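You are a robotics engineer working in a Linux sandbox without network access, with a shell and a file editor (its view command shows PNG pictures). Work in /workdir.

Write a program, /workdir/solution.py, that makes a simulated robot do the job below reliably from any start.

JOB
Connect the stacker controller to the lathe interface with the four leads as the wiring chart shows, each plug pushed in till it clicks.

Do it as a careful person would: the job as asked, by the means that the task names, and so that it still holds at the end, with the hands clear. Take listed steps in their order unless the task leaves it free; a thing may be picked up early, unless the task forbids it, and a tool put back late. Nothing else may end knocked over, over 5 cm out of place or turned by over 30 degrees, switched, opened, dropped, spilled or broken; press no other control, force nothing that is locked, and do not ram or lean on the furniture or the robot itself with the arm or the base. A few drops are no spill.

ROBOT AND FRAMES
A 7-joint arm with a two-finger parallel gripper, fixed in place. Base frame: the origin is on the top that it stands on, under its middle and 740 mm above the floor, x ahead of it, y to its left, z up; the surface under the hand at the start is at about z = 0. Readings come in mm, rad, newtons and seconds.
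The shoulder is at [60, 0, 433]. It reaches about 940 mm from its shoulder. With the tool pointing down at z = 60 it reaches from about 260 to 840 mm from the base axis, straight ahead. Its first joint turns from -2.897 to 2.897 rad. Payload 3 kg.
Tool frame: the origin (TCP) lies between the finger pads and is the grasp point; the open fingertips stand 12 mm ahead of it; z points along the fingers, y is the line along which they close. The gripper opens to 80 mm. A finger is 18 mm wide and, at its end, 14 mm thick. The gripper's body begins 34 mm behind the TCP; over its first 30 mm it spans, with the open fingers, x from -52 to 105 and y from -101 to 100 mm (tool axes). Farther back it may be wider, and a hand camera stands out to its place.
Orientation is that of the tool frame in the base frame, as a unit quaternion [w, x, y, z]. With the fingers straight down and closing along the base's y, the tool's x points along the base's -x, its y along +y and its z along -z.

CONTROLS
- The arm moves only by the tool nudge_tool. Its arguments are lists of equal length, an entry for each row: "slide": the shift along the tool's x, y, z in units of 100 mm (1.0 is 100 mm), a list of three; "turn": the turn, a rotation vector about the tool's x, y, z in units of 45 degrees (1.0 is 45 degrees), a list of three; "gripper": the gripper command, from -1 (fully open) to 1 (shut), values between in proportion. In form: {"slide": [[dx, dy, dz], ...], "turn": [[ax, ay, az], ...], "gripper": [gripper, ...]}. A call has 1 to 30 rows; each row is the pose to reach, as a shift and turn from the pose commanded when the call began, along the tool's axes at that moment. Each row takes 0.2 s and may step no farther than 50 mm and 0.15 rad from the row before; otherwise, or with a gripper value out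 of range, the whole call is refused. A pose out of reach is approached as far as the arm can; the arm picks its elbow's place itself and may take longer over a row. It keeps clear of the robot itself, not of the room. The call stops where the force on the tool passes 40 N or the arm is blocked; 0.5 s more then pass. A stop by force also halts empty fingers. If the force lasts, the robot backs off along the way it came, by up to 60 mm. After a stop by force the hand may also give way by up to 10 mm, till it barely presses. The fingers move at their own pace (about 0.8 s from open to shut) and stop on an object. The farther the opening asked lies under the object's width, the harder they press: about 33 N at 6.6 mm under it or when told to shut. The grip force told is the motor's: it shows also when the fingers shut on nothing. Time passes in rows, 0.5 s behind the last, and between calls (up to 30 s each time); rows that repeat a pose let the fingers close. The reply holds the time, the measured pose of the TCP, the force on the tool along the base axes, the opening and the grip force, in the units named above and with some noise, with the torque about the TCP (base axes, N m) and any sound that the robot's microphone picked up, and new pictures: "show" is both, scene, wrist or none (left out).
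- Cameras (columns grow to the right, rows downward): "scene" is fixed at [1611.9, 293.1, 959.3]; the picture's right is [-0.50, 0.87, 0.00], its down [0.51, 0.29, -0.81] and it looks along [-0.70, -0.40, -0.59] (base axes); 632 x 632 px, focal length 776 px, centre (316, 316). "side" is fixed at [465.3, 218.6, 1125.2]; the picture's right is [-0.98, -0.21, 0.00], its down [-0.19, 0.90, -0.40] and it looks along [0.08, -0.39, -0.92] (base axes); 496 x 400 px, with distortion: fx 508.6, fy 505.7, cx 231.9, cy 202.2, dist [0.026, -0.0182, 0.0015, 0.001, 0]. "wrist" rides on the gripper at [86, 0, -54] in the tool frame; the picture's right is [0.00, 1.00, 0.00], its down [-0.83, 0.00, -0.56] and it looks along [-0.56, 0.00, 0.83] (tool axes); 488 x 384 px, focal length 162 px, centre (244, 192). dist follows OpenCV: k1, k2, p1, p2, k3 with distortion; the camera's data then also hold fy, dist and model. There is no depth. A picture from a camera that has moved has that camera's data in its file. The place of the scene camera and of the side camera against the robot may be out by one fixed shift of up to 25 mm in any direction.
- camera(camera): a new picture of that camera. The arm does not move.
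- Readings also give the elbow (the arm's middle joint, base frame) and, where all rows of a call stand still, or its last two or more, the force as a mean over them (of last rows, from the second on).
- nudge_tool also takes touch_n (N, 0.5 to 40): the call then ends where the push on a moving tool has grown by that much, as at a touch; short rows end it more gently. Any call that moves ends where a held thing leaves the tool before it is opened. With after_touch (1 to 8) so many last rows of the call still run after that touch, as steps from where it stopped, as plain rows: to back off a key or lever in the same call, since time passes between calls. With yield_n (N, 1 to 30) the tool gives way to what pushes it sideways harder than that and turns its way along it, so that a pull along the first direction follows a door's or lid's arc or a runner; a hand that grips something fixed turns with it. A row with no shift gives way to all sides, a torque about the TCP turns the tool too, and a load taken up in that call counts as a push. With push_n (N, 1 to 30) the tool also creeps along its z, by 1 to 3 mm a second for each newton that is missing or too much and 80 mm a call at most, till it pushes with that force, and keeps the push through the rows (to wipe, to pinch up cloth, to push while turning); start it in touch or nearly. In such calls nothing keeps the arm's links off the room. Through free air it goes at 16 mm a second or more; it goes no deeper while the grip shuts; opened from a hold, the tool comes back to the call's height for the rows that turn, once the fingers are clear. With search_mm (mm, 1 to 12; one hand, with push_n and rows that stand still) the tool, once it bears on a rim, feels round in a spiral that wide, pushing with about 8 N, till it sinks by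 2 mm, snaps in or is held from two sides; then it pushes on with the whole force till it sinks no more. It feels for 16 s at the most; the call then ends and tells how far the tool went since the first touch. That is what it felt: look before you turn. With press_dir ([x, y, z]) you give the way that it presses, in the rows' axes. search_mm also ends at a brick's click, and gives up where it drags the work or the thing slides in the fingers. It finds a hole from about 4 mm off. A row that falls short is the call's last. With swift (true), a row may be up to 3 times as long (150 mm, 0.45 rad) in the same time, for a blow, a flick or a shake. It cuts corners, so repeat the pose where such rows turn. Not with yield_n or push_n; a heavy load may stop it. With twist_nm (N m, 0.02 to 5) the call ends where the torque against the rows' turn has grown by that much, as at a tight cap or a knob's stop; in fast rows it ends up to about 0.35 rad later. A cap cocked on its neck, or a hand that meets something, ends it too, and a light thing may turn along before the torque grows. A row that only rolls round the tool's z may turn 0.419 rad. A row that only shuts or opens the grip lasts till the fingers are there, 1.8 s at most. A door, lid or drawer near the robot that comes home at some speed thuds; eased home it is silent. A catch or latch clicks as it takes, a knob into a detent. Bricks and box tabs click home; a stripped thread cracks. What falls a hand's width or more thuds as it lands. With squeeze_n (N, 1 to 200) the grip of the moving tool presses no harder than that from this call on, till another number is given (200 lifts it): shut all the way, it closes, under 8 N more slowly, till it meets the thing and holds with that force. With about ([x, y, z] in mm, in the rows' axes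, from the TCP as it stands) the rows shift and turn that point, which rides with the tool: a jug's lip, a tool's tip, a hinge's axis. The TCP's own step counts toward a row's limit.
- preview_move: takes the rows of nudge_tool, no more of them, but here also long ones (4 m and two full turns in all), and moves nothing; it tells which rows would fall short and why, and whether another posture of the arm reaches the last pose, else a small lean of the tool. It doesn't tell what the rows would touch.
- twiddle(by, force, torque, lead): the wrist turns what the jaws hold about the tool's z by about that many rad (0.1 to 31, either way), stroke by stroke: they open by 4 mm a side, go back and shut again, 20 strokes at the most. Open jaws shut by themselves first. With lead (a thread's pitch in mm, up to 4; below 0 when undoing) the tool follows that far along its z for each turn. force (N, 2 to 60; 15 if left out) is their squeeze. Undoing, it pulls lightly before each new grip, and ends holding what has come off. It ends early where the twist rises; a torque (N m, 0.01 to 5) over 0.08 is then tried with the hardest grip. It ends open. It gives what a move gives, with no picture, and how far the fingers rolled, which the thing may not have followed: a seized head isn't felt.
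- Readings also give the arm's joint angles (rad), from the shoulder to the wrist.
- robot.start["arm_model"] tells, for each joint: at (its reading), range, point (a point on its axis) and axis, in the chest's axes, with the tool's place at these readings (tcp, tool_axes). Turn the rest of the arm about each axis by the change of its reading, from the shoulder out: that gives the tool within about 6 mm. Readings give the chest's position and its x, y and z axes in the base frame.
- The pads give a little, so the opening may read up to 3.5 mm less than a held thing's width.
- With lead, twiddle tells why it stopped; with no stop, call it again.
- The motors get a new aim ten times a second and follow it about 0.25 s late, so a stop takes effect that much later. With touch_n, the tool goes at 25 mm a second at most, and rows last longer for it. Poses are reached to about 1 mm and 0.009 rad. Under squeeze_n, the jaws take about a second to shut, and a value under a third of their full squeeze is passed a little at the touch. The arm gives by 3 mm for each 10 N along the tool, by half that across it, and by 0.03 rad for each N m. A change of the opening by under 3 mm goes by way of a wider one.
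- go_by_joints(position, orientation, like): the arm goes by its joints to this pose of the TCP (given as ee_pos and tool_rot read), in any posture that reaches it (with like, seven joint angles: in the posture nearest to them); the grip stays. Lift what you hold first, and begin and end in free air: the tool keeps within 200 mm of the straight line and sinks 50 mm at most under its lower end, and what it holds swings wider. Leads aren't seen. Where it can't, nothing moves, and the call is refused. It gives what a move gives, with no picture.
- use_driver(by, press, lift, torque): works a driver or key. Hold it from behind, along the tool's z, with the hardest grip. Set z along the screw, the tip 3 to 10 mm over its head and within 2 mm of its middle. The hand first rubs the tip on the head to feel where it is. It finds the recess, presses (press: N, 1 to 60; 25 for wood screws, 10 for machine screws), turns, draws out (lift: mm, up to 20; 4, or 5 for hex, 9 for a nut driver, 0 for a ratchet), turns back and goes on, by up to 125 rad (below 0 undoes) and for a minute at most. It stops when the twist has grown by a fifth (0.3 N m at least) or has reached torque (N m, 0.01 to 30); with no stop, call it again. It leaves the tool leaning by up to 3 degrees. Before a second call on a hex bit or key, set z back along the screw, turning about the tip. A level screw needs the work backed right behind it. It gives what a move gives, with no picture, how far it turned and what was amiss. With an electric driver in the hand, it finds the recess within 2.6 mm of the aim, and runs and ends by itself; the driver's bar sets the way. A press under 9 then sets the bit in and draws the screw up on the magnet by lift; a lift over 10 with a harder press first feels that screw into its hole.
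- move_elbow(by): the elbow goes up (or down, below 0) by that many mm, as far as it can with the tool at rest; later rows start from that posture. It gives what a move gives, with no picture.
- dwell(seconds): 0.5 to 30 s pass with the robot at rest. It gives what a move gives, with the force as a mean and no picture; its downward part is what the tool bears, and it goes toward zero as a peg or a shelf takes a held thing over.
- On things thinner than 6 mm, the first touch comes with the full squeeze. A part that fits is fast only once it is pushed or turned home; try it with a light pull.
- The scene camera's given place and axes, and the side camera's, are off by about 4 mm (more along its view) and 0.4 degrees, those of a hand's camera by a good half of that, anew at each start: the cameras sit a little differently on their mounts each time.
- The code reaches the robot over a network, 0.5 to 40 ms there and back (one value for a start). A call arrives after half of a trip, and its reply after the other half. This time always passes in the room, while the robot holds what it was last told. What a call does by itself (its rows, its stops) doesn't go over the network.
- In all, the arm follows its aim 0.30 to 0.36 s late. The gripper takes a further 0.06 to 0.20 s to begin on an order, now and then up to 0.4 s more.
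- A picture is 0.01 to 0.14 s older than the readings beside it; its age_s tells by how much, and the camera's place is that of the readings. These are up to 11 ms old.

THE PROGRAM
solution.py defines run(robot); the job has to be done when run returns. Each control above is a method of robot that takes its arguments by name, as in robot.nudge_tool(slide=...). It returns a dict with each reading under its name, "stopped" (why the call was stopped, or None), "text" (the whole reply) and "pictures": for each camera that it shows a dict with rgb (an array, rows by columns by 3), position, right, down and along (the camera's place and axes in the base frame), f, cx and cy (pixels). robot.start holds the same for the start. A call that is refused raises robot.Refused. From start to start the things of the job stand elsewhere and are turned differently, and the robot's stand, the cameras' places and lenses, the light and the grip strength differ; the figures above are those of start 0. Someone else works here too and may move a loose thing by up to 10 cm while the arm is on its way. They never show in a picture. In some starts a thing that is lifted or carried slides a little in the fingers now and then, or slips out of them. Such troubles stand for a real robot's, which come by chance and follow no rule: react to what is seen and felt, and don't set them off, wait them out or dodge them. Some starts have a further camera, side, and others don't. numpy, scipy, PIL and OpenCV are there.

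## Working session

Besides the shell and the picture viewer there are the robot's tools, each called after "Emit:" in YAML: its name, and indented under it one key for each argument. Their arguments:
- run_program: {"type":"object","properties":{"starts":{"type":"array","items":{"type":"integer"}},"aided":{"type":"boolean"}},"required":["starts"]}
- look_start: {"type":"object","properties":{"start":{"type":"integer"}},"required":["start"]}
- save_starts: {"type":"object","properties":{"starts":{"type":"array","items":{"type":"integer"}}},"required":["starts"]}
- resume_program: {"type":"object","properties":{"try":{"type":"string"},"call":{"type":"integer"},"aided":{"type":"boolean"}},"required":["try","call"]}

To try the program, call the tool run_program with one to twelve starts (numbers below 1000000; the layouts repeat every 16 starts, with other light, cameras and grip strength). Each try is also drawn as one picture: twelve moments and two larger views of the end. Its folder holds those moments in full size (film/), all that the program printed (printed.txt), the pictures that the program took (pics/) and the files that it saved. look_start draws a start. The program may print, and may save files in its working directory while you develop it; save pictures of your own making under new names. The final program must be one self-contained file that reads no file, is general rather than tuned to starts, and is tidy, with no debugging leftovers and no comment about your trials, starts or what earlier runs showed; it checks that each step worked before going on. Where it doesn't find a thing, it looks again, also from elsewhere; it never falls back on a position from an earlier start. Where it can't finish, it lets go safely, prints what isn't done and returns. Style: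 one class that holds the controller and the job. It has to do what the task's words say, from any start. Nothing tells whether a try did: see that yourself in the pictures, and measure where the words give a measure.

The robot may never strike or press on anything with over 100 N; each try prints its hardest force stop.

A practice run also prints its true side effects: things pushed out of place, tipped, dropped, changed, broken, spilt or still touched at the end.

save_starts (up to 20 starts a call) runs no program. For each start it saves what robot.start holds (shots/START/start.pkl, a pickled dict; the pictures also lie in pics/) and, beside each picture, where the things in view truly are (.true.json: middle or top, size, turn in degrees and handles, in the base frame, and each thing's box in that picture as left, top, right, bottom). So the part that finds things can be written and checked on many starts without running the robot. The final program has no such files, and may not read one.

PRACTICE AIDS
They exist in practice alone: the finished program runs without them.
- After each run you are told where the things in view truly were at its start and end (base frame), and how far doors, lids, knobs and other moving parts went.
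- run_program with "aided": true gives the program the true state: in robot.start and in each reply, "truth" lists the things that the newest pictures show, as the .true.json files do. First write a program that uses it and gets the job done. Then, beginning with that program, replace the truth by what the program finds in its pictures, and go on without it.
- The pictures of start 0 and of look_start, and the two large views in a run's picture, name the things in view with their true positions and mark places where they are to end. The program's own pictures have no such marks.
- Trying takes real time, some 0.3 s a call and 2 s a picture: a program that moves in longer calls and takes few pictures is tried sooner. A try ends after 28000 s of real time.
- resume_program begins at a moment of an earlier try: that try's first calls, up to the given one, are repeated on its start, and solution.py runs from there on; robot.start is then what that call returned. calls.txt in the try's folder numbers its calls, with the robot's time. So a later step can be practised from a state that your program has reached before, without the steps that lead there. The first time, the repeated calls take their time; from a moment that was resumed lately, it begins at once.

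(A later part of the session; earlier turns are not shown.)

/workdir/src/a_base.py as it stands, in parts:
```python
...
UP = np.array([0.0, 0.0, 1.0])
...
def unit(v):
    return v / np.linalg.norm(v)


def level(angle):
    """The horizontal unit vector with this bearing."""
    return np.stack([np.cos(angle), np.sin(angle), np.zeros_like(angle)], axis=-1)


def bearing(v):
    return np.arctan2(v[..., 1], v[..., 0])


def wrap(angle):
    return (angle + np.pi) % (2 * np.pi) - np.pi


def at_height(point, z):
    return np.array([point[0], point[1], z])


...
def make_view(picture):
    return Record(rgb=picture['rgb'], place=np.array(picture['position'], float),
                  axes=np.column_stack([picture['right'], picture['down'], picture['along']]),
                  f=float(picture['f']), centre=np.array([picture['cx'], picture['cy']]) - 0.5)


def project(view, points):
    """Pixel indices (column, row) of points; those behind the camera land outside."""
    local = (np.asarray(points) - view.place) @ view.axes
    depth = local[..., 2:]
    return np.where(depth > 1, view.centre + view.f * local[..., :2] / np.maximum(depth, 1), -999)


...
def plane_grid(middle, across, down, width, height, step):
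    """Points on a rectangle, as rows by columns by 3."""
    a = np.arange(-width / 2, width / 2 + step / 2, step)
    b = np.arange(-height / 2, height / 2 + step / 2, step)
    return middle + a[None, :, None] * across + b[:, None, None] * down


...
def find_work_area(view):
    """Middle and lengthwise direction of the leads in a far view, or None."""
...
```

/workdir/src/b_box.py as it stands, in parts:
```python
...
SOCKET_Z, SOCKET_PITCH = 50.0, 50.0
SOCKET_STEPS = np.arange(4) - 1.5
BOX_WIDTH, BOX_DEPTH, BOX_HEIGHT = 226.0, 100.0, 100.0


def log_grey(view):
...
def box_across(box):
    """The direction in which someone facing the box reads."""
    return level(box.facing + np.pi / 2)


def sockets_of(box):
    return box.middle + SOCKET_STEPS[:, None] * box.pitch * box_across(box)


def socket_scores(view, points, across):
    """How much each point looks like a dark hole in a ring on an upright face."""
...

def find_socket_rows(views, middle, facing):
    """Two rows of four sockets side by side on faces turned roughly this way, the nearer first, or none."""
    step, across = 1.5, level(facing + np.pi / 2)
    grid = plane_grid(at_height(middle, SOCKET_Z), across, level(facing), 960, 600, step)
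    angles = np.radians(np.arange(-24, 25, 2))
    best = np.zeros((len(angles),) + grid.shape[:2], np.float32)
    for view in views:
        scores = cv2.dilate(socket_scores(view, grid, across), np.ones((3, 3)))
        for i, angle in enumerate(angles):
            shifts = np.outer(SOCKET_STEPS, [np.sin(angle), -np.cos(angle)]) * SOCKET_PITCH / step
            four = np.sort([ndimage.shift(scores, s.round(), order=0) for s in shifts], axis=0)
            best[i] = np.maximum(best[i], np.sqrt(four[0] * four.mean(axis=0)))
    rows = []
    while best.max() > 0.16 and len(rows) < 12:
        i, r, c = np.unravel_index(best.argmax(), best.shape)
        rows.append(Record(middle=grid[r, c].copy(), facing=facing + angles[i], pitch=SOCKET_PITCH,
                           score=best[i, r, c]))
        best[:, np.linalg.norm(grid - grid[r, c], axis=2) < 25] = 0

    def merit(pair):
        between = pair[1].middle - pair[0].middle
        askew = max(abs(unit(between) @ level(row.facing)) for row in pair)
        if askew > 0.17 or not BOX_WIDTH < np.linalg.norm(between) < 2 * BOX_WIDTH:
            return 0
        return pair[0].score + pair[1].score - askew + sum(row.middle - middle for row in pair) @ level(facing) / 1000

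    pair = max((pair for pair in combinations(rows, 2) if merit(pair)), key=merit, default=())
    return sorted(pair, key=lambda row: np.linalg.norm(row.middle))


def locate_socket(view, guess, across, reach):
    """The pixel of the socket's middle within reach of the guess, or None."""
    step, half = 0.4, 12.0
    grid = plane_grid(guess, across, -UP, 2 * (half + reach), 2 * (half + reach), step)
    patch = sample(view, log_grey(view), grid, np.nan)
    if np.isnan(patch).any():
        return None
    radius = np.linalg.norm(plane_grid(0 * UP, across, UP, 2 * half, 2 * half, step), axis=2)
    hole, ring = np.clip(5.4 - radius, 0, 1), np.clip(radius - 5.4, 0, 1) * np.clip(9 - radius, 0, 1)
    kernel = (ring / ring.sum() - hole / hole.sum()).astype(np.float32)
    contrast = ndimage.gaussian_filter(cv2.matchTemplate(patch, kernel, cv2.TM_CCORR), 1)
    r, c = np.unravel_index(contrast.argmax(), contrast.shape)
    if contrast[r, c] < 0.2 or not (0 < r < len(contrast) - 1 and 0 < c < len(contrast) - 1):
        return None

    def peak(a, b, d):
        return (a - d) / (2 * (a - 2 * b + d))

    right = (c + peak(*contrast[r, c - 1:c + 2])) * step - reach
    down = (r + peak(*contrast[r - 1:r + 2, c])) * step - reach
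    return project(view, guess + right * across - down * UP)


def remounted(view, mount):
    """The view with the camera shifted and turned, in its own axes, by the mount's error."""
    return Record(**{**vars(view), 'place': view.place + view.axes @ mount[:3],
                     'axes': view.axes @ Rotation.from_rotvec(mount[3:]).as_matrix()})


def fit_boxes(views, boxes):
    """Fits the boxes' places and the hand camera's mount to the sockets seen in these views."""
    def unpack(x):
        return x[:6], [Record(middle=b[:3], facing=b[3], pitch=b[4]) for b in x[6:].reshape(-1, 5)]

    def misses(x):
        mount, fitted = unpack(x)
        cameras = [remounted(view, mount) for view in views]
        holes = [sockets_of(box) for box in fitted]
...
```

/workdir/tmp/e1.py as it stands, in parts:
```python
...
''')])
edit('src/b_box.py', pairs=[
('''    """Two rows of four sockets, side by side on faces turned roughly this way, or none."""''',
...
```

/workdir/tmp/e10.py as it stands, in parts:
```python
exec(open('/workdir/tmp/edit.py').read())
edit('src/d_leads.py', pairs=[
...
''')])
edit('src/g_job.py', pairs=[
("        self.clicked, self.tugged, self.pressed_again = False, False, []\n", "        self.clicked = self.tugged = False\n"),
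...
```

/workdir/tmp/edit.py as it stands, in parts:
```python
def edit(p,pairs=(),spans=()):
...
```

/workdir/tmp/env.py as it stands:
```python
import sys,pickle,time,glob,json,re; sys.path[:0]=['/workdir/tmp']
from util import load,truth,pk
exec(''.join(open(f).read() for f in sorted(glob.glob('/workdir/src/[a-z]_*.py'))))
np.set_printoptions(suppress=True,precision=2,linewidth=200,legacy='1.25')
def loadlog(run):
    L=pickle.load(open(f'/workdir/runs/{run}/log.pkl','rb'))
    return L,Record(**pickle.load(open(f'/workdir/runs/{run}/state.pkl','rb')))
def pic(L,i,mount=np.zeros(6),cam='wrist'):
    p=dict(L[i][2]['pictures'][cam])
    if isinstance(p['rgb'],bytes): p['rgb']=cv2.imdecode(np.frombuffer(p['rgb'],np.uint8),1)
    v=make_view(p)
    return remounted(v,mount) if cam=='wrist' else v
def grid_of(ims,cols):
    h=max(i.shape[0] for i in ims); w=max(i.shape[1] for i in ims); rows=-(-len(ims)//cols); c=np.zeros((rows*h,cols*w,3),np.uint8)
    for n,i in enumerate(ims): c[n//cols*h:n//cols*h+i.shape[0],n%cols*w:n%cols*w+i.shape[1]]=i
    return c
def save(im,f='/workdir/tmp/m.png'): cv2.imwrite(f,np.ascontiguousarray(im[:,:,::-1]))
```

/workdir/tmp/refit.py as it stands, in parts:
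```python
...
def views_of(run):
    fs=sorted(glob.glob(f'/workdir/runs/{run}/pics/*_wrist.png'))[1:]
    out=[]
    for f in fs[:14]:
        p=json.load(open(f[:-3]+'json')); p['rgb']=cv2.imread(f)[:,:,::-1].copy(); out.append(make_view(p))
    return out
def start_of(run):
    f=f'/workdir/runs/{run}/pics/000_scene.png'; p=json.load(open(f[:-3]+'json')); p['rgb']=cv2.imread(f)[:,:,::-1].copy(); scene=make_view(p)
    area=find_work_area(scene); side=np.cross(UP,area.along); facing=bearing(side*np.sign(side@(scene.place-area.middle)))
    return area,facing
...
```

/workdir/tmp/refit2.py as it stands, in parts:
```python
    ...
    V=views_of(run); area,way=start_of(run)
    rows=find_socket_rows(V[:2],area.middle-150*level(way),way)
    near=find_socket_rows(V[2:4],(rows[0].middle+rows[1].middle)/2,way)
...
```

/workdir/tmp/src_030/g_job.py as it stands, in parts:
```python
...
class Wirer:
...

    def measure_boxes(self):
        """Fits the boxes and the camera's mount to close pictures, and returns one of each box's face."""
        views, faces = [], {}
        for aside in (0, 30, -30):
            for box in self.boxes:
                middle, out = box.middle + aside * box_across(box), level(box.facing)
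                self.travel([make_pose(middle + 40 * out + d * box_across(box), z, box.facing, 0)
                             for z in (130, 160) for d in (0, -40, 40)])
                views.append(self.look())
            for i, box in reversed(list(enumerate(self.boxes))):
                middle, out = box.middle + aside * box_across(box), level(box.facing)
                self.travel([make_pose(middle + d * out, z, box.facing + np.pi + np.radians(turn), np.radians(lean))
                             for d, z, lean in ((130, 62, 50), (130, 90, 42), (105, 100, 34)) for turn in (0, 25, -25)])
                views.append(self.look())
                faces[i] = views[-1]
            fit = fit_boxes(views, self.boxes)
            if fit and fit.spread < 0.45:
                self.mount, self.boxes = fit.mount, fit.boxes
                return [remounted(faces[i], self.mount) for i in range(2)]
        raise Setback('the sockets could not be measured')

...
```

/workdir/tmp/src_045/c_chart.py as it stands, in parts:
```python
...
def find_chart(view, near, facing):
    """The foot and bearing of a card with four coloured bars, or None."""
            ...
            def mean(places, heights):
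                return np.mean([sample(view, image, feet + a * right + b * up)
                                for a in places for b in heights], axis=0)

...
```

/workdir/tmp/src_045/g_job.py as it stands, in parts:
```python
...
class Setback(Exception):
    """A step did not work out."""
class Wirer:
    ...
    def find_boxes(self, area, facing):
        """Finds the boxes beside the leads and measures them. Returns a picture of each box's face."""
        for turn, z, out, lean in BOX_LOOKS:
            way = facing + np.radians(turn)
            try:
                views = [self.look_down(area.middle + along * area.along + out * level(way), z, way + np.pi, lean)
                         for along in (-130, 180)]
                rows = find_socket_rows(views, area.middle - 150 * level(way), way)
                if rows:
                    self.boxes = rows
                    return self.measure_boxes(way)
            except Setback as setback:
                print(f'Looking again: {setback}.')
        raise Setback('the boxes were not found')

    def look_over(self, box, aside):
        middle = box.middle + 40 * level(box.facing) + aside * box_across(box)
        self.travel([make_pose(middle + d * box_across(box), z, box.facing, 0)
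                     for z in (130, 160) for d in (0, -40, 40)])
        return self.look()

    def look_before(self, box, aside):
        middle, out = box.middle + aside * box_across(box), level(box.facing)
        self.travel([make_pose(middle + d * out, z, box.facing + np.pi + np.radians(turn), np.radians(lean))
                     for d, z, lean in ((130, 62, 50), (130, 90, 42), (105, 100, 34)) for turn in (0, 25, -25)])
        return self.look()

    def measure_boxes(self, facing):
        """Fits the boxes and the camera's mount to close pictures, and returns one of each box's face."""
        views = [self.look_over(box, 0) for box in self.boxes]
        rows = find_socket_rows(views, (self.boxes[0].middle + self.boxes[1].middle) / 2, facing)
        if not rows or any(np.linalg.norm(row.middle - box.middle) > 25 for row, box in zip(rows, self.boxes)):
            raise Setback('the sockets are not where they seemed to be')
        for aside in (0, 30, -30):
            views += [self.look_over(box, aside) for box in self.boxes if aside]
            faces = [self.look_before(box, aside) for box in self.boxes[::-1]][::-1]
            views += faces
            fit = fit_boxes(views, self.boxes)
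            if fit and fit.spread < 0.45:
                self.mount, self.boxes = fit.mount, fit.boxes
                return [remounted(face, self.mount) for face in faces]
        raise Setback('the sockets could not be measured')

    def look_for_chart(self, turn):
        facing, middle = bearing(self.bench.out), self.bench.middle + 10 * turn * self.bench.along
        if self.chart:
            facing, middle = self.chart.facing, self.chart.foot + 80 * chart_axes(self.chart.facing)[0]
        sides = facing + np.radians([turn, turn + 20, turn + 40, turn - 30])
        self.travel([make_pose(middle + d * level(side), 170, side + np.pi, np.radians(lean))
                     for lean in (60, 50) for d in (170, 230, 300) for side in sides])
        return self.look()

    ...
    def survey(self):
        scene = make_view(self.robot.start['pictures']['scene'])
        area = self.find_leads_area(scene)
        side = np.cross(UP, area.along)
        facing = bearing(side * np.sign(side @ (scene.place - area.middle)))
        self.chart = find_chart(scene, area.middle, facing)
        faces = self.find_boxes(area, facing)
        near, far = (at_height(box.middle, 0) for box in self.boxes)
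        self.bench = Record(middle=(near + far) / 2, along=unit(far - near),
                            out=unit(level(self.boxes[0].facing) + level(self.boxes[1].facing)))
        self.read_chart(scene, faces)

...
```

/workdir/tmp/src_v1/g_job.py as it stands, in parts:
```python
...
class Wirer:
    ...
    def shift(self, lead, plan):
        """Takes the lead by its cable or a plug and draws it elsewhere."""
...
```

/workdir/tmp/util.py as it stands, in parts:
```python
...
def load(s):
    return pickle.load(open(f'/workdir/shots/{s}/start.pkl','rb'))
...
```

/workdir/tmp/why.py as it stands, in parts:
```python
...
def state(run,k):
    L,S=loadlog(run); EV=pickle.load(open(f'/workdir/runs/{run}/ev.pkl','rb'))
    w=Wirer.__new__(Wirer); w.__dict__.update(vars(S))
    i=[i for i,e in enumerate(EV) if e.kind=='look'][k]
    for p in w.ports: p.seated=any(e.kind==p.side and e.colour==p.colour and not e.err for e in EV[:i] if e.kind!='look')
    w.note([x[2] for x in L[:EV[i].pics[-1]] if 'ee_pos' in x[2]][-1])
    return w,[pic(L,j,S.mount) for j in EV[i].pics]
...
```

View /workdir/tmp/m.png

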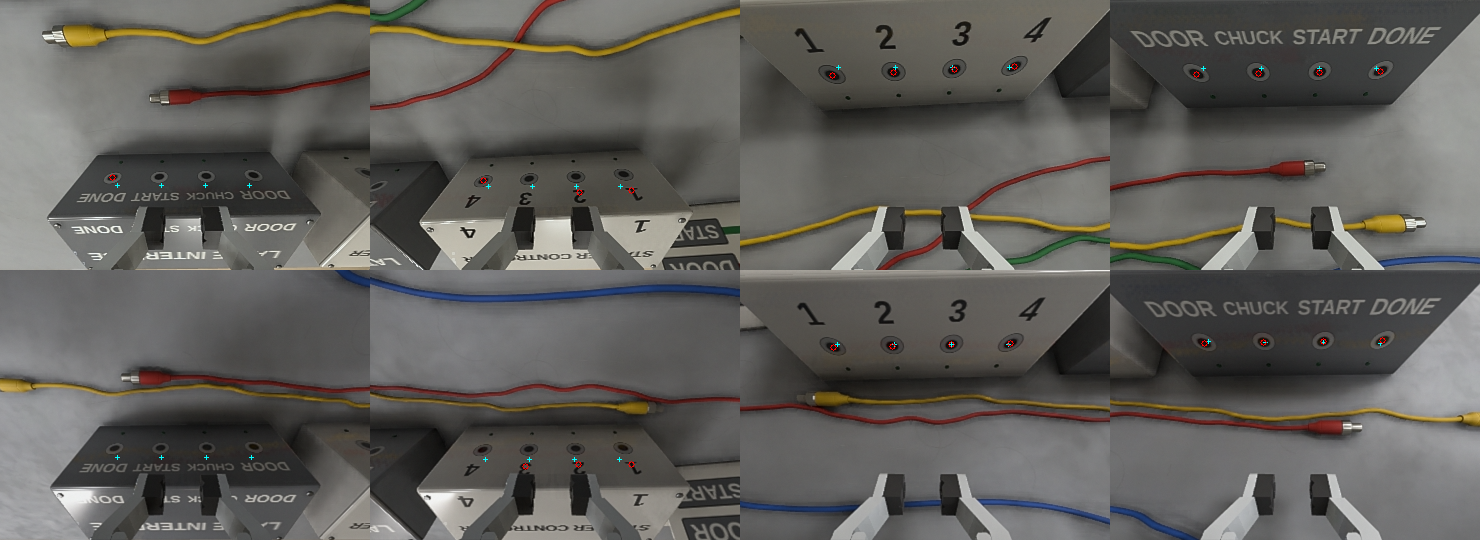

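```bash
cd /workdir; cp -r src tmp/src_047; python3 - <<'E'
exec(open('/workdir/tmp/edit.py').read())
s=open('src/b_box.py').read()
a=s.index('def find_socket_rows'); b=s.index('def locate_socket')
s=s[:a]+'''def socket_rows(views, middle, facing, width, depth):
    """Rows of four sockets in this area, on faces turned roughly this way, the clearest first.
    Their pitch may seem a little off, as long as the camera's mount is not known."""
    step, across = 1.5, level(facing + np.pi / 2)
    grid = plane_grid(at_height(middle, SOCKET_Z), across, level(facing), width, depth, step)
    shapes = list(product(np.radians(np.arange(-24, 25, 2)), SOCKET_PITCH * np.array([1, 0.94, 1.06])))
    best = np.zeros((len(shapes),) + grid.shape[:2], np.float32)
    for view in views:
        scores = cv2.dilate(socket_scores(view, grid, across), np.ones((3, 3)))
        for i, (angle, pitch) in enumerate(shapes):
            shifts = np.outer(SOCKET_STEPS, [np.sin(angle), -np.cos(angle)]) * pitch / step
            four = np.array([ndimage.shift(scores, s.round(), order=0) for s in shifts])
            best[i] = np.maximum(best[i], np.sqrt(four.min(axis=0) * four.mean(axis=0)))
    rows = []
    while best.max() > 0.16 and len(rows) < 12:
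        i, r, c = np.unravel_index(best.argmax(), best.shape)
        rows.append(Record(middle=grid[r, c].copy(), facing=facing + shapes[i][0], pitch=shapes[i][1],
                           score=best[i, r, c]))
        best[:, np.linalg.norm(grid - grid[r, c], axis=2) < 25] = 0
    return rows


def find_row_pair(views, middle, facing):
    """Two rows of sockets side by side, the nearer first, or none."""
    def merit(pair):
        between = pair[1].middle - pair[0].middle
        askew = max(abs(unit(between) @ level(row.facing)) for row in pair)
        if askew > 0.17 or not BOX_WIDTH < np.linalg.norm(between) < 2 * BOX_WIDTH:
            return 0
        return pair[0].score + pair[1].score - askew + sum(row.middle - middle for row in pair) @ level(facing) / 1000

    pairs = combinations(socket_rows(views, middle, facing, 960, 600), 2)
    pair = max(filter(merit, pairs), key=merit, default=())
    return sorted(pair, key=lambda row: np.linalg.norm(row.middle))


'''+s[b:]
a=s.index('def fit_boxes')
s=s[:a]+'''def sockets_in(view, box, reach):
    """The box's sockets that show well in the view, each as its number and its pixel."""
    pixels = {k: locate_socket(view, hole, box_across(box), reach) for k, hole in enumerate(sockets_of(box))
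              if np.linalg.norm(view.place - hole) < 260 and unit(view.place - hole) @ level(box.facing) > 0.4}
    return [(k, pixel) for k, pixel in pixels.items() if pixel is not None]


def fit_boxes(views, boxes):
    """Fits the boxes' places and the hand camera's mount to views that show the two boxes in turn.
    Returns None unless the fit is likely and agrees with the sockets in nearly all of the views."""
    def unpack(x):
        return x[:6], [Record(middle=b[:3], facing=b[3], pitch=b[4]) for b in x[6:].reshape(-1, 5)]

    def misses(x):
        mount, fitted = unpack(x)
        cameras = [remounted(view, mount) for view in views]
        holes = [sockets_of(box) for box in fitted]
        off = [(project(cameras[v], holes[b][k]) - pixel) / 0.3 for v, b, k, pixel in seen]
        priors = [mount / MOUNT_DOUBT, [(box.middle[2] - SOCKET_Z) / 0.5 for box in fitted],
                  [(box.pitch - SOCKET_PITCH) / 0.2 for box in fitted]]
        return np.concatenate(off + priors)

    seen = [(v, v % 2, k, pixel) for v, view in enumerate(views)
            for row in socket_rows([view], boxes[v % 2].middle, boxes[v % 2].facing, 250, 130)[:1]
            for k, pixel in sockets_in(view, row, 9.0)]
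    x = np.concatenate([np.zeros(6)] + [[*box.middle, box.facing, SOCKET_PITCH] for box in boxes])
    for reach in (6.0, 3.2, 3.2):
        if any(sum(s[1] == b for s in seen) < 6 for b in (0, 1)):
            return None
        x = least_squares(misses, x, loss='soft_l1', x_scale='jac').x
        mount, fitted = unpack(x)
        seen = [(v, b, k, pixel) for v, view in enumerate(views) for b, box in enumerate(fitted)
                for k, pixel in sockets_in(remounted(view, mount), box, reach)]
    off = np.linalg.norm(misses(x)[:2 * len(seen)].reshape(-1, 2), axis=1)
    agreeing = np.bincount([s[0] for s, miss in zip(seen, off) if miss < 2.5], minlength=len(views))
    if (agreeing >= 3).mean() < 0.8 or np.median(off) > 1.5 or np.abs(mount / MOUNT_DOUBT).max() > 4:
        return None
    return Record(mount=mount, boxes=fitted)
'''
s=s.replace("BOX_WIDTH, BOX_DEPTH, BOX_HEIGHT = 226.0, 100.0, 100.0\n","BOX_WIDTH, BOX_DEPTH, BOX_HEIGHT = 226.0, 100.0, 100.0\nMOUNT_DOUBT = np.repeat([5.0, 0.008], 3)\n")
open('src/b_box.py','w').write(s)
edit('src/g_job.py', pairs=[("rows = find_socket_rows(views, area.middle - 150 * level(way), way)","rows = find_row_pair(views, area.middle - 150 * level(way), way)"),
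("return self.measure_boxes(way)","return self.measure_boxes()")],
spans=[])
s=open('src/g_job.py').read()
a=s.index('    def measure_boxes'); b=s.index('    def look_for_chart')
s=s[:a]+'''    def measure_boxes(self):
        """Fits the boxes and the camera's mount to close pictures, and returns one of each box's face."""
        views = [self.look_over(box, 0) for box in self.boxes]
        if not all(socket_rows([view], box.middle, box.facing, 250, 130) for view, box in zip(views, self.boxes)):
            raise Setback('the sockets are not where they seemed to be')
        for aside in (0, 30, -30):
            views += [self.look_over(box, aside) for box in self.boxes if aside]
            faces = [self.look_before(box, aside) for box in self.boxes[::-1]][::-1]
            views += faces
            fit = fit_boxes(views, self.boxes)
            if fit:
                self.mount, self.boxes = fit.mount, fit.boxes
                return [remounted(face, self.mount) for face in faces]
        raise Setback('the sockets could not be measured')

'''+s[b:]
open('src/g_job.py','w').write(s)
E
sed -i 's/find_socket_rows/find_row_pair/' tmp/dbg.py tmp/refit.py tmp/refit2.py
cat > tmp/t_mount.py <<'E'
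import os; os.environ['OMP_NUM_THREADS']=os.environ['OPENBLAS_NUM_THREADS']='1'
exec(open('/workdir/tmp/refit.py').read().split("if __name__")[0])
cv2.setNumThreads(1)
def close(V): return [V[2],V[3],V[5],V[4]]
def one(run):
    V=views_of(run); area,way=start_of(run); t=time.process_time()
    rows=find_row_pair(V[:2],area.middle-150*level(way),way); t1=time.process_time()
    f=rows and fit_boxes(close(V),rows)
    return run,f,t1-t,time.process_time()-t1
if __name__=='__main__':
    from multiprocessing import Pool
    seen={}
    for d in sorted(glob.glob('/workdir/runs/03[2-9]_start*')+glob.glob('/workdir/runs/04[0-7]_start*')):
        if len(glob.glob(d+'/pics/*_wrist.png'))>20: seen[d.split('start')[1]]=d.split('/')[-1]
    print(len(seen),'starts',os.cpu_count(),'cpus')
    with Pool(min(os.cpu_count(),8)) as p: R=p.map(one,list(seen.values()))
    pickle.dump({r[0]:r[1] for r in R},open('/workdir/tmp/mounts.pkl','wb'))
    print('failed',[r[0] for r in R if not r[1]],'time',np.mean([r[2:] for r in R],axis=0))
    M=np.array([r[1].mount for r in R if r[1]]); M[:,3:]=np.degrees(M[:,3:]); print('mean',M.mean(0),'sd',M.std(0),'max',np.abs(M).max(0))
    D=[]
    for run,f,_,_ in R:
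        if f and os.path.exists(f'/workdir/runs/{run}/state.pkl'):
            S=pickle.load(open(f'/workdir/runs/{run}/state.pkl','rb'))
            D.append((max(np.abs(sockets_of(a)-sockets_of(b)).max() for a,b in zip(f.boxes,S['boxes'])),np.abs(f.mount-S['mount'])[:3].max(),run))
    print('against the old fits',len(D),sorted(D)[-4:])
    for run,f,_,_ in R:
        if run[-3:] in('140','143'): print(run,f)
E
nproc; time python3 tmp/t_mount.py
```

```text
2
108 starts 2 cpus
failed ['046_start130'] time [1.72 0.53]
mean [ 0.23 -0.13  1.08  0.01 -0.03  0.  ] sd [1.5  1.28 2.58 0.13 0.12 0.11] max [3.66 4.86 7.04 0.38 0.31 0.38]
against the old fits 84 [(0.0045151839356663, 0.014938998123013247, '032_start52'), (0.005248105192947605, 0.007441685950302257, '032_start57'), (0.005447714052735364, 0.008946103194491795, '034_start71'), (0.06742206965986952, 0.06211795199970016, '038_start77')]
047_start140 namespace(mount=array([ 0.43,  1.54,  5.16, -0.  ,  0.  ,  0.  ]), boxes=[namespace(middle=array([ 314.12, -350.15,   49.98]), facing=1.5712722734531488, pitch=50.03099605677951), namespace(middle=array([ 584.07, -350.07,   50.04]), facing=1.5711164229424406, pitch=50.04445537217492)])
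047_start143 namespace(mount=array([ 1.36,  4.86,  2.54, -0.  , -0.  , -0.  ]), boxes=[namespace(middle=array([435.94,  10.39,  50.04]), facing=2.3572095588280835, pitch=50.00460243338699), namespace(middle=array([626.59, 201.45,  49.98]), facing=2.3566717467003127, pitch=49.97510191796251)])
real	2m25.301s
user	4m27.293s
sys	0m8.648s
```

```bash
cd /workdir; cat > tmp/t130.py <<'E'
exec(open('/workdir/tmp/refit.py').read().split("if __name__")[0])
run=sys.argv[1]; V=views_of(run); area,way=start_of(run)
for v in V[:10]: print(v.place.round(), v.axes[:,2].round(2))
fmt=lambda rows:[(r.middle.round(1).tolist(),round(np.degrees(r.facing),1),round(r.pitch),round(float(r.score),2)) for r in rows]
print(np.degrees(way),fmt(socket_rows(V[:2],area.middle-150*level(way),way,960,600)))
rows=find_row_pair(V[:2],area.middle-150*level(way),way); print(fmt(rows))
for v,b in zip([V[2],V[3],V[5],V[4]],rows*2): print(fmt(socket_rows([v],b.middle,b.facing,250,130)))
save(grid_of([v.rgb for v in V[:6]],3))
E
python3 tmp/t130.py 046_start130
```

```text
[ 241. -306.  240.] [-0.01  0.19 -0.98]
[ 551. -293.  241.] [-0.01  0.19 -0.98]
[ 274. -280.  239.] [-0.01  0.19 -0.98]
[ 547. -210.  240.] [-0.01  0.18 -0.98]
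[ 256. -274.  295.] [-0.   -0.01 -1.  ]
[ 548. -232.  295.] [-0.   -0.01 -1.  ]
[ 312. -312.  294.] [-0. -0. -1.]
[ 547. -213.  296.] [-0.    0.01 -1.  ]
[ 215. -274.  185.] [-0.02 -0.57 -0.82]
[ 487. -272.  187.] [-0.01 -0.56 -0.83]
-87.2723388824087 []
[]
```

```bash
cd /workdir; cat runs/046_start130/pics/000_scene.json; cat > tmp/t_side.py <<'E'
exec(open('/workdir/tmp/refit.py').read().split("if __name__")[0])
F=pickle.load(open('/workdir/tmp/mounts.pkl','rb')); out=[]
for run,f in F.items():
    c=np.array(json.load(open(f'/workdir/runs/{run}/pics/000_scene.json'))['position'])
    if f:
        m=(f.boxes[0].middle+f.boxes[1].middle)/2; o=level(f.boxes[0].facing); a=unit(f.boxes[1].middle-f.boxes[0].middle)
        out.append((round((c-m)@o),round((c-m)@a),round(c[2]),run[-3:]))
print(sorted(out)[:8],sorted(out)[-3:])
area,way=start_of('046_start130'); print(area)
E
python3 tmp/t_side.py
```

```text
{"position": [1089.4, -360.5, 999.3], "right": [0.1891, 0.982, 0.0], "down": [0.8823, -0.1699, -0.4389], "along": [-0.431, 0.083, -0.8986], "f": 664.6, "cx": 316.0, "cy": 316.0, "age_s": 0.091}[(324, 1016, 688, 't14'), (350, 818, 941, 'rt9'), (382, 875, 829, '135'), (402, 761, 931, '138'), (425, 784, 949, '126'), (430, 722, 998, 't78'), (456, 851, 873, 't81'), (480, 821, 895, 't40')] [(1134, 936, 1452, 't73'), (1216, 1125, 1241, '115'), (1462, 1572, 1402, 't13')]
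namespace(middle=array([ 367.7 , -233.57,    0.  ]), along=array([1.  , 0.05, 0.  ]))
```

View /workdir/runs/046_start130/pics/000_scene.png

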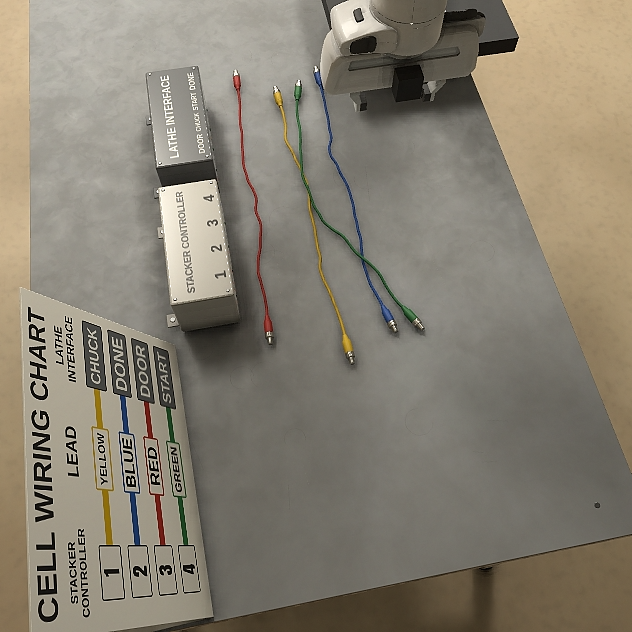

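```bash
cd /workdir; python3 - <<'E'
exec(open('/workdir/tmp/edit.py').read())
edit('src/g_job.py', pairs=[("""        facing = bearing(side * np.sign(side @ (scene.place - area.middle)))
        self.chart = find_chart(scene, area.middle, facing)
        faces = self.find_boxes(area, facing)
""","""        charts = [find_chart(scene, area.middle, bearing(way)) for way in (side, -side)]
        self.chart = max(filter(None, charts), key=lambda chart: chart.score, default=None)
        front = level(self.chart.facing) if self.chart else scene.place - area.middle
        faces = self.find_boxes(area, bearing(side * np.sign(side @ front)))
""")])
E
cat > tmp/t_mount2.py <<'E'
exec(open('/workdir/tmp/t_mount.py').read().split("def one")[0])
F=pickle.load(open('/workdir/tmp/mounts.pkl','rb')); SIZE=float(sys.argv[1])
def one(run):
    good=F[run]; V=views_of(run); area,way=start_of(run); rng=np.random.default_rng(int(run.split('start')[1])+int(SIZE)*1000)
    e=np.r_[SIZE*unit(rng.normal(size=3)*[1,1,1.4]),np.radians(SIZE/12)*unit(rng.normal(size=3))]
    V=[remounted(remounted(v,good.mount),-e) for v in V]
    rows=find_row_pair(V[:2],area.middle-150*level(way),way)
    if not rows: return run,'no rows',e
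    far=max(np.linalg.norm(a.middle-b.middle) for a,b in zip(rows,good.boxes))
    f=fit_boxes(close(V),rows)
    if not f: return run,'no fit far %.0f'%far,e
    return run,max(np.abs(sockets_of(a)-sockets_of(b)).max() for a,b in zip(f.boxes,good.boxes)),e,np.abs(f.mount-e)[:3].max(),far
if __name__=='__main__':
    from multiprocessing import Pool
    with Pool(2) as p: R=p.map(one,[r for r in F if F[r]])
    ok=[r for r in R if not isinstance(r[1],str)]
    print(SIZE,'fits',len(ok),'of',len(R),'socket error',np.percentile([r[1] for r in ok],[50,90,100]),'mount error',np.percentile([r[3] for r in ok],[50,90,100]),'far',np.percentile([r[4] for r in ok],[50,90,100]))
    for r in R:
        if isinstance(r[1],str) or r[1]>1.5: print(r[0],r[1],r[2][:3])
E
python3 tmp/t_mount2.py 8; python3 tmp/t_mount2.py 12; ls shots | wc -l; ls shots | sort -n | tr '\n' ' '
```

```text
8.0 fits 107 of 107 socket error [0.25 0.57 0.81] mount error [0.2  0.35 0.47] far [ 9.87 14.5  19.91]
12.0 fits 107 of 107 socket error [0.34 0.74 0.97] mount error [0.29 0.55 0.73] far [15.   24.29 32.24]
16
0 1 2 3 4 5 6 7 8 9 10 11 12 13 14 15 
```

Emit:
save_starts:
  starts: [1000,1001,1002,1003,1004,1005,1006,1007,1008,1009,1010,1011,1012,1013,1014,1015,1016,1017,1018,1019]

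```text
shots/1000: start.pkl, pics/000_scene.true.json, pics/000_wrist.true.json, pics/000_side.true.json
shots/1001: start.pkl, pics/000_scene.true.json, pics/000_wrist.true.json, pics/000_side.true.json
shots/1002: start.pkl, pics/000_scene.true.json, pics/000_wrist.true.json, pics/000_side.true.json
shots/1003: start.pkl, pics/000_scene.true.json, pics/000_wrist.true.json, pics/000_side.true.json
shots/1004: start.pkl, pics/000_scene.true.json, pics/000_wrist.true.json, pics/000_side.true.json
shots/1005: start.pkl, pics/000_scene.true.json, pics/000_wrist.true.json, pics/000_side.true.json
shots/1006: start.pkl, pics/000_scene.true.json, pics/000_wrist.true.json, pics/000_side.true.json
shots/1007: start.pkl, pics/000_scene.true.json, pics/000_wrist.true.json, pics/000_side.true.json
shots/1008: start.pkl, pics/000_scene.true.json, pics/000_wrist.true.json, pics/000_side.true.json
shots/1009: start.pkl, pics/000_scene.true.json, pics/000_wrist.true.json, pics/000_side.true.json
shots/1010: start.pkl, pics/000_scene.true.json, pics/000_wrist.true.json, pics/000_side.true.json
shots/1011: start.pkl, pics/000_scene.true.json, pics/000_wrist.true.json, pics/000_side.true.json
shots/1012: start.pkl, pics/000_scene.true.json, pics/000_wrist.true.json, pics/000_side.true.json
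shots/1013: start.pkl, pics/000_scene.true.json, pics/000_wrist.true.json, pics/000_side.true.json
shots/1014: start.pkl, pics/000_scene.true.json, pics/000_wrist.true.json, pics/000_side.true.json
shots/1015: start.pkl, pics/000_scene.true.json, pics/000_wrist.true.json, pics/000_side.true.json
shots/1016: start.pkl, pics/000_scene.true.json, pics/000_wrist.true.json, pics/000_side.true.json
shots/1017: start.pkl, pics/000_scene.true.json, pics/000_wrist.true.json, pics/000_side.true.json
shots/1018: start.pkl, pics/000_scene.true.json, pics/000_wrist.true.json, pics/000_side.true.json
shots/1019: start.pkl, pics/000_scene.true.json, pics/000_wrist.true.json, pics/000_side.true.json
```

Emit:
save_starts:
  starts: [1020,1021,1022,1023,1024,1025,1026,1027,1028,1029,1030,1031,1032,1033,1034,1035,1036,1037,1038,1039]

```text
shots/1020: start.pkl, pics/000_scene.true.json, pics/000_wrist.true.json, pics/000_side.true.json
shots/1021: start.pkl, pics/000_scene.true.json, pics/000_wrist.true.json, pics/000_side.true.json
shots/1022: start.pkl, pics/000_scene.true.json, pics/000_wrist.true.json, pics/000_side.true.json
shots/1023: start.pkl, pics/000_scene.true.json, pics/000_wrist.true.json, pics/000_side.true.json
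shots/1024: start.pkl, pics/000_scene.true.json, pics/000_wrist.true.json, pics/000_side.true.json
shots/1025: start.pkl, pics/000_scene.true.json, pics/000_wrist.true.json, pics/000_side.true.json
shots/1026: start.pkl, pics/000_scene.true.json, pics/000_wrist.true.json, pics/000_side.true.json
shots/1027: start.pkl, pics/000_scene.true.json, pics/000_wrist.true.json, pics/000_side.true.json
shots/1028: start.pkl, pics/000_scene.true.json, pics/000_wrist.true.json, pics/000_side.true.json
shots/1029: start.pkl, pics/000_scene.true.json, pics/000_wrist.true.json, pics/000_side.true.json
shots/1030: start.pkl, pics/000_scene.true.json, pics/000_wrist.true.json, pics/000_side.true.json
shots/1031: start.pkl, pics/000_scene.true.json, pics/000_wrist.true.json, pics/000_side.true.json
shots/1032: start.pkl, pics/000_scene.true.json, pics/000_wrist.true.json, pics/000_side.true.json
shots/1033: start.pkl, pics/000_scene.true.json, pics/000_wrist.true.json, pics/000_side.true.json
shots/1034: start.pkl, pics/000_scene.true.json, pics/000_wrist.true.json, pics/000_side.true.json
shots/1035: start.pkl, pics/000_scene.true.json, pics/000_wrist.true.json, pics/000_side.true.json
shots/1036: start.pkl, pics/000_scene.true.json, pics/000_wrist.true.json, pics/000_side.true.json
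shots/1037: start.pkl, pics/000_scene.true.json, pics/000_wrist.true.json, pics/000_side.true.json
shots/1038: start.pkl, pics/000_scene.true.json, pics/000_wrist.true.json, pics/000_side.true.json
shots/1039: start.pkl, pics/000_scene.true.json, pics/000_wrist.true.json, pics/000_side.true.json
```

Emit:
save_starts:
  starts: [1040,1041,1042,1043,1044,1045,1046,1047,1048,1049,1050,1051,1052,1053,1054,1055,1056,1057,1058,1059]

```text
shots/1040: start.pkl, pics/000_scene.true.json, pics/000_wrist.true.json, pics/000_side.true.json
shots/1041: start.pkl, pics/000_scene.true.json, pics/000_wrist.true.json, pics/000_side.true.json
shots/1042: start.pkl, pics/000_scene.true.json, pics/000_wrist.true.json, pics/000_side.true.json
shots/1043: start.pkl, pics/000_scene.true.json, pics/000_wrist.true.json, pics/000_side.true.json
shots/1044: start.pkl, pics/000_scene.true.json, pics/000_wrist.true.json, pics/000_side.true.json
shots/1045: start.pkl, pics/000_scene.true.json, pics/000_wrist.true.json, pics/000_side.true.json
shots/1046: start.pkl, pics/000_scene.true.json, pics/000_wrist.true.json, pics/000_side.true.json
shots/1047: start.pkl, pics/000_scene.true.json, pics/000_wrist.true.json, pics/000_side.true.json
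shots/1048: start.pkl, pics/000_scene.true.json, pics/000_wrist.true.json, pics/000_side.true.json
shots/1049: start.pkl, pics/000_scene.true.json, pics/000_wrist.true.json, pics/000_side.true.json
shots/1050: start.pkl, pics/000_scene.true.json, pics/000_wrist.true.json, pics/000_side.true.json
shots/1051: start.pkl, pics/000_scene.true.json, pics/000_wrist.true.json, pics/000_side.true.json
shots/1052: start.pkl, pics/000_scene.true.json, pics/000_wrist.true.json, pics/000_side.true.json
shots/1053: start.pkl, pics/000_scene.true.json, pics/000_wrist.true.json, pics/000_side.true.json
shots/1054: start.pkl, pics/000_scene.true.json, pics/000_wrist.true.json, pics/000_side.true.json
shots/1055: start.pkl, pics/000_scene.true.json, pics/000_wrist.true.json, pics/000_side.true.json
shots/1056: start.pkl, pics/000_scene.true.json, pics/000_wrist.true.json, pics/000_side.true.json
shots/1057: start.pkl, pics/000_scene.true.json, pics/000_wrist.true.json, pics/000_side.true.json
shots/1058: start.pkl, pics/000_scene.true.json, pics/000_wrist.true.json, pics/000_side.true.json
shots/1059: start.pkl, pics/000_scene.true.json, pics/000_wrist.true.json, pics/000_side.true.json
```

Emit:
save_starts:
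  starts: [1060,1061,1062,1063,1064,1065,1066,1067,1068,1069,1070,1071,1072,1073,1074,1075,1076,1077,1078,1079]

```text
shots/1060: start.pkl, pics/000_scene.true.json, pics/000_wrist.true.json, pics/000_side.true.json
shots/1061: start.pkl, pics/000_scene.true.json, pics/000_wrist.true.json, pics/000_side.true.json
shots/1062: start.pkl, pics/000_scene.true.json, pics/000_wrist.true.json, pics/000_side.true.json
shots/1063: start.pkl, pics/000_scene.true.json, pics/000_wrist.true.json, pics/000_side.true.json
shots/1064: start.pkl, pics/000_scene.true.json, pics/000_wrist.true.json, pics/000_side.true.json
shots/1065: start.pkl, pics/000_scene.true.json, pics/000_wrist.true.json, pics/000_side.true.json
shots/1066: start.pkl, pics/000_scene.true.json, pics/000_wrist.true.json, pics/000_side.true.json
shots/1067: start.pkl, pics/000_scene.true.json, pics/000_wrist.true.json, pics/000_side.true.json
shots/1068: start.pkl, pics/000_scene.true.json, pics/000_wrist.true.json, pics/000_side.true.json
shots/1069: start.pkl, pics/000_scene.true.json, pics/000_wrist.true.json, pics/000_side.true.json
shots/1070: start.pkl, pics/000_scene.true.json, pics/000_wrist.true.json, pics/000_side.true.json
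shots/1071: start.pkl, pics/000_scene.true.json, pics/000_wrist.true.json, pics/000_side.true.json
shots/1072: start.pkl, pics/000_scene.true.json, pics/000_wrist.true.json, pics/000_side.true.json
shots/1073: start.pkl, pics/000_scene.true.json, pics/000_wrist.true.json, pics/000_side.true.json
shots/1074: start.pkl, pics/000_scene.true.json, pics/000_wrist.true.json, pics/000_side.true.json
shots/1075: start.pkl, pics/000_scene.true.json, pics/000_wrist.true.json, pics/000_side.true.json
shots/1076: start.pkl, pics/000_scene.true.json, pics/000_wrist.true.json, pics/000_side.true.json
shots/1077: start.pkl, pics/000_scene.true.json, pics/000_wrist.true.json, pics/000_side.true.json
shots/1078: start.pkl, pics/000_scene.true.json, pics/000_wrist.true.json, pics/000_side.true.json
shots/1079: start.pkl, pics/000_scene.true.json, pics/000_wrist.true.json, pics/000_side.true.json
```

Emit:
save_starts:
  starts: [1080,1081,1082,1083,1084,1085,1086,1087,1088,1089,1090,1091,1092,1093,1094,1095,1096,1097,1098,1099]

```text
shots/1080: start.pkl, pics/000_scene.true.json, pics/000_wrist.true.json, pics/000_side.true.json
shots/1081: start.pkl, pics/000_scene.true.json, pics/000_wrist.true.json, pics/000_side.true.json
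shots/1082: start.pkl, pics/000_scene.true.json, pics/000_wrist.true.json, pics/000_side.true.json
shots/1083: start.pkl, pics/000_scene.true.json, pics/000_wrist.true.json, pics/000_side.true.json
shots/1084: start.pkl, pics/000_scene.true.json, pics/000_wrist.true.json, pics/000_side.true.json
shots/1085: start.pkl, pics/000_scene.true.json, pics/000_wrist.true.json, pics/000_side.true.json
shots/1086: start.pkl, pics/000_scene.true.json, pics/000_wrist.true.json, pics/000_side.true.json
shots/1087: start.pkl, pics/000_scene.true.json, pics/000_wrist.true.json, pics/000_side.true.json
shots/1088: start.pkl, pics/000_scene.true.json, pics/000_wrist.true.json, pics/000_side.true.json
shots/1089: start.pkl, pics/000_scene.true.json, pics/000_wrist.true.json, pics/000_side.true.json
shots/1090: start.pkl, pics/000_scene.true.json, pics/000_wrist.true.json, pics/000_side.true.json
shots/1091: start.pkl, pics/000_scene.true.json, pics/000_wrist.true.json, pics/000_side.true.json
shots/1092: start.pkl, pics/000_scene.true.json, pics/000_wrist.true.json, pics/000_side.true.json
shots/1093: start.pkl, pics/000_scene.true.json, pics/000_wrist.true.json, pics/000_side.true.json
shots/1094: start.pkl, pics/000_scene.true.json, pics/000_wrist.true.json, pics/000_side.true.json
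shots/1095: start.pkl, pics/000_scene.true.json, pics/000_wrist.true.json, pics/000_side.true.json
shots/1096: start.pkl, pics/000_scene.true.json, pics/000_wrist.true.json, pics/000_side.true.json
shots/1097: start.pkl, pics/000_scene.true.json, pics/000_wrist.true.json, pics/000_side.true.json
shots/1098: start.pkl, pics/000_scene.true.json, pics/000_wrist.true.json, pics/000_side.true.json
shots/1099: start.pkl, pics/000_scene.true.json, pics/000_wrist.true.json, pics/000_side.true.json
```

Emit:
save_starts:
  starts: [1100,1101,1102,1103,1104,1105,1106,1107,1108,1109,1110,1111,1112,1113,1114,1115,1116,1117,1118,1119]

```text
shots/1100: start.pkl, pics/000_scene.true.json, pics/000_wrist.true.json, pics/000_side.true.json
shots/1101: start.pkl, pics/000_scene.true.json, pics/000_wrist.true.json, pics/000_side.true.json
shots/1102: start.pkl, pics/000_scene.true.json, pics/000_wrist.true.json, pics/000_side.true.json
shots/1103: start.pkl, pics/000_scene.true.json, pics/000_wrist.true.json, pics/000_side.true.json
shots/1104: start.pkl, pics/000_scene.true.json, pics/000_wrist.true.json, pics/000_side.true.json
shots/1105: start.pkl, pics/000_scene.true.json, pics/000_wrist.true.json, pics/000_side.true.json
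shots/1106: start.pkl, pics/000_scene.true.json, pics/000_wrist.true.json, pics/000_side.true.json
shots/1107: start.pkl, pics/000_scene.true.json, pics/000_wrist.true.json, pics/000_side.true.json
shots/1108: start.pkl, pics/000_scene.true.json, pics/000_wrist.true.json, pics/000_side.true.json
shots/1109: start.pkl, pics/000_scene.true.json, pics/000_wrist.true.json, pics/000_side.true.json
shots/1110: start.pkl, pics/000_scene.true.json, pics/000_wrist.true.json, pics/000_side.true.json
shots/1111: start.pkl, pics/000_scene.true.json, pics/000_wrist.true.json, pics/000_side.true.json
shots/1112: start.pkl, pics/000_scene.true.json, pics/000_wrist.true.json, pics/000_side.true.json
shots/1113: start.pkl, pics/000_scene.true.json, pics/000_wrist.true.json, pics/000_side.true.json
shots/1114: start.pkl, pics/000_scene.true.json, pics/000_wrist.true.json, pics/000_side.true.json
shots/1115: start.pkl, pics/000_scene.true.json, pics/000_wrist.true.json, pics/000_side.true.json
shots/1116: start.pkl, pics/000_scene.true.json, pics/000_wrist.true.json, pics/000_side.true.json
shots/1117: start.pkl, pics/000_scene.true.json, pics/000_wrist.true.json, pics/000_side.true.json
shots/1118: start.pkl, pics/000_scene.true.json, pics/000_wrist.true.json, pics/000_side.true.json
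shots/1119: start.pkl, pics/000_scene.true.json, pics/000_wrist.true.json, pics/000_side.true.json
```

Emit:
save_starts:
  starts: [1120,1121,1122,1123,1124,1125,1126,1127,1128,1129,1130,1131,1132,1133,1134,1135,1136,1137,1138,1139]

```text
shots/1120: start.pkl, pics/000_scene.true.json, pics/000_wrist.true.json, pics/000_side.true.json
shots/1121: start.pkl, pics/000_scene.true.json, pics/000_wrist.true.json, pics/000_side.true.json
shots/1122: start.pkl, pics/000_scene.true.json, pics/000_wrist.true.json, pics/000_side.true.json
shots/1123: start.pkl, pics/000_scene.true.json, pics/000_wrist.true.json, pics/000_side.true.json
shots/1124: start.pkl, pics/000_scene.true.json, pics/000_wrist.true.json, pics/000_side.true.json
shots/1125: start.pkl, pics/000_scene.true.json, pics/000_wrist.true.json, pics/000_side.true.json
shots/1126: start.pkl, pics/000_scene.true.json, pics/000_wrist.true.json, pics/000_side.true.json
shots/1127: start.pkl, pics/000_scene.true.json, pics/000_wrist.true.json, pics/000_side.true.json
shots/1128: start.pkl, pics/000_scene.true.json, pics/000_wrist.true.json, pics/000_side.true.json
shots/1129: start.pkl, pics/000_scene.true.json, pics/000_wrist.true.json, pics/000_side.true.json
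shots/1130: start.pkl, pics/000_scene.true.json, pics/000_wrist.true.json, pics/000_side.true.json
shots/1131: start.pkl, pics/000_scene.true.json, pics/000_wrist.true.json, pics/000_side.true.json
shots/1132: start.pkl, pics/000_scene.true.json, pics/000_wrist.true.json, pics/000_side.true.json
shots/1133: start.pkl, pics/000_scene.true.json, pics/000_wrist.true.json, pics/000_side.true.json
shots/1134: start.pkl, pics/000_scene.true.json, pics/000_wrist.true.json, pics/000_side.true.json
shots/1135: start.pkl, pics/000_scene.true.json, pics/000_wrist.true.json, pics/000_side.true.json
shots/1136: start.pkl, pics/000_scene.true.json, pics/000_wrist.true.json, pics/000_side.true.json
shots/1137: start.pkl, pics/000_scene.true.json, pics/000_wrist.true.json, pics/000_side.true.json
shots/1138: start.pkl, pics/000_scene.true.json, pics/000_wrist.true.json, pics/000_side.true.json
shots/1139: start.pkl, pics/000_scene.true.json, pics/000_wrist.true.json, pics/000_side.true.json
```

Emit:
save_starts:
  starts: [1140,1141,1142,1143,1144,1145,1146,1147,1148,1149,1150,1151,1152,1153,1154,1155,1156,1157,1158,1159]

```text
shots/1140: start.pkl, pics/000_scene.true.json, pics/000_wrist.true.json, pics/000_side.true.json
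shots/1141: start.pkl, pics/000_scene.true.json, pics/000_wrist.true.json, pics/000_side.true.json
shots/1142: start.pkl, pics/000_scene.true.json, pics/000_wrist.true.json, pics/000_side.true.json
shots/1143: start.pkl, pics/000_scene.true.json, pics/000_wrist.true.json, pics/000_side.true.json
shots/1144: start.pkl, pics/000_scene.true.json, pics/000_wrist.true.json, pics/000_side.true.json
shots/1145: start.pkl, pics/000_scene.true.json, pics/000_wrist.true.json, pics/000_side.true.json
shots/1146: start.pkl, pics/000_scene.true.json, pics/000_wrist.true.json, pics/000_side.true.json
shots/1147: start.pkl, pics/000_scene.true.json, pics/000_wrist.true.json, pics/000_side.true.json
shots/1148: start.pkl, pics/000_scene.true.json, pics/000_wrist.true.json, pics/000_side.true.json
shots/1149: start.pkl, pics/000_scene.true.json, pics/000_wrist.true.json, pics/000_side.true.json
shots/1150: start.pkl, pics/000_scene.true.json, pics/000_wrist.true.json, pics/000_side.true.json
shots/1151: start.pkl, pics/000_scene.true.json, pics/000_wrist.true.json, pics/000_side.true.json
shots/1152: start.pkl, pics/000_scene.true.json, pics/000_wrist.true.json, pics/000_side.true.json
shots/1153: start.pkl, pics/000_scene.true.json, pics/000_wrist.true.json, pics/000_side.true.json
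shots/1154: start.pkl, pics/000_scene.true.json, pics/000_wrist.true.json, pics/000_side.true.json
shots/1155: start.pkl, pics/000_scene.true.json, pics/000_wrist.true.json, pics/000_side.true.json
shots/1156: start.pkl, pics/000_scene.true.json, pics/000_wrist.true.json, pics/000_side.true.json
shots/1157: start.pkl, pics/000_scene.true.json, pics/000_wrist.true.json, pics/000_side.true.json
shots/1158: start.pkl, pics/000_scene.true.json, pics/000_wrist.true.json, pics/000_side.true.json
shots/1159: start.pkl, pics/000_scene.true.json, pics/000_wrist.true.json, pics/000_side.true.json
```

```bash
cd /workdir; cat > tmp/t_scene.py <<'E'
import os; os.environ['OMP_NUM_THREADS']=os.environ['OPENBLAS_NUM_THREADS']='1'
exec(open('/workdir/tmp/env.py').read())
cv2.setNumThreads(1)
F=pickle.load(open('/workdir/tmp/mounts.pkl','rb')); LAY={int(r.split('start')[1])%16:f for r,f in F.items() if f}
CH={}
for r in F:
    if os.path.exists(f'/workdir/runs/{r}/state.pkl'): CH[int(r.split('start')[1])%16]=pickle.load(open(f'/workdir/runs/{r}/state.pkl','rb'))['chart']
def rd(d,c):
    p=json.load(open(f'{d}/pics/000_{c}.json')); p['rgb']=cv2.imread(f'{d}/pics/000_{c}.png')[:,:,::-1].copy(); return make_view(p)
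def one(a):
    n,d=a; scene=rd(d,'scene'); f=LAY[n%16]; m=(f.boxes[0].middle+f.boxes[1].middle)/2; o=level(f.boxes[0].facing); al=unit(f.boxes[1].middle-f.boxes[0].middle)
    w=rd(d,'wrist').rgb.astype(float); g=w.mean(2); noise=np.median(np.abs(g-cv2.medianBlur(g.astype(np.float32),5)))
    cam=[round((scene.place-m)@o),round((scene.place-m)@al),round(scene.place[2])]
    area=find_work_area(scene)
    if not area: return n,cam,None
    side=np.cross(UP,area.along); charts=[find_chart(scene,area.middle,bearing(way)) for way in (side,-side)]
    chart=max(filter(None,charts),key=lambda c:c.score,default=None)
    front=level(chart.facing) if chart else scene.place-area.middle
    way=bearing(side*np.sign(side@front))
    return n,cam,(round((area.middle-m)@o),round((area.middle-m)@al),round(np.degrees(wrap(way-f.boxes[0].facing)))),[c and round(float(c.score),2) for c in charts],chart and round(np.linalg.norm(chart.foot-CH[n%16].foot))
if __name__=='__main__':
    from multiprocessing import Pool
    jobs={int(d.split('start')[1]):d for d in sorted(glob.glob('/workdir/runs/03[2-9]_start*')+glob.glob('/workdir/runs/04*_start*')) if os.path.exists(d+'/pics/000_scene.json')}
    jobs.update({int(d.split('/')[-1]):d for d in glob.glob('/workdir/shots/*')})
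    with Pool(2) as p: R=p.map(one,sorted(jobs.items()))
    pickle.dump((jobs,R),open('/workdir/tmp/scenes.pkl','wb'))
    print(len(R),'starts'); ok=[r for r in R if r[2]]
    print('area out/along/turn',np.min([r[2] for r in ok],0),np.max([r[2] for r in ok],0),'camera',np.min([r[1] for r in R],0),np.max([r[1] for r in R],0))
    for r in R:
        if not r[2] or abs(r[2][2])>12 or r[4] is None or r[4]>50 or all(r[3]) or r[1][0]<250: print(r)
E
time python3 tmp/t_scene.py
```

```text
274 starts
area out/along/turn [  56  -79 -177] [211 126   8] camera [  40 -398  670] [1459 1921 1539]
(130, [40, 739, 999], (166, 17, -177), [None, None], None)
real	5m49.099s
user	11m5.187s
sys	0m9.900s
```

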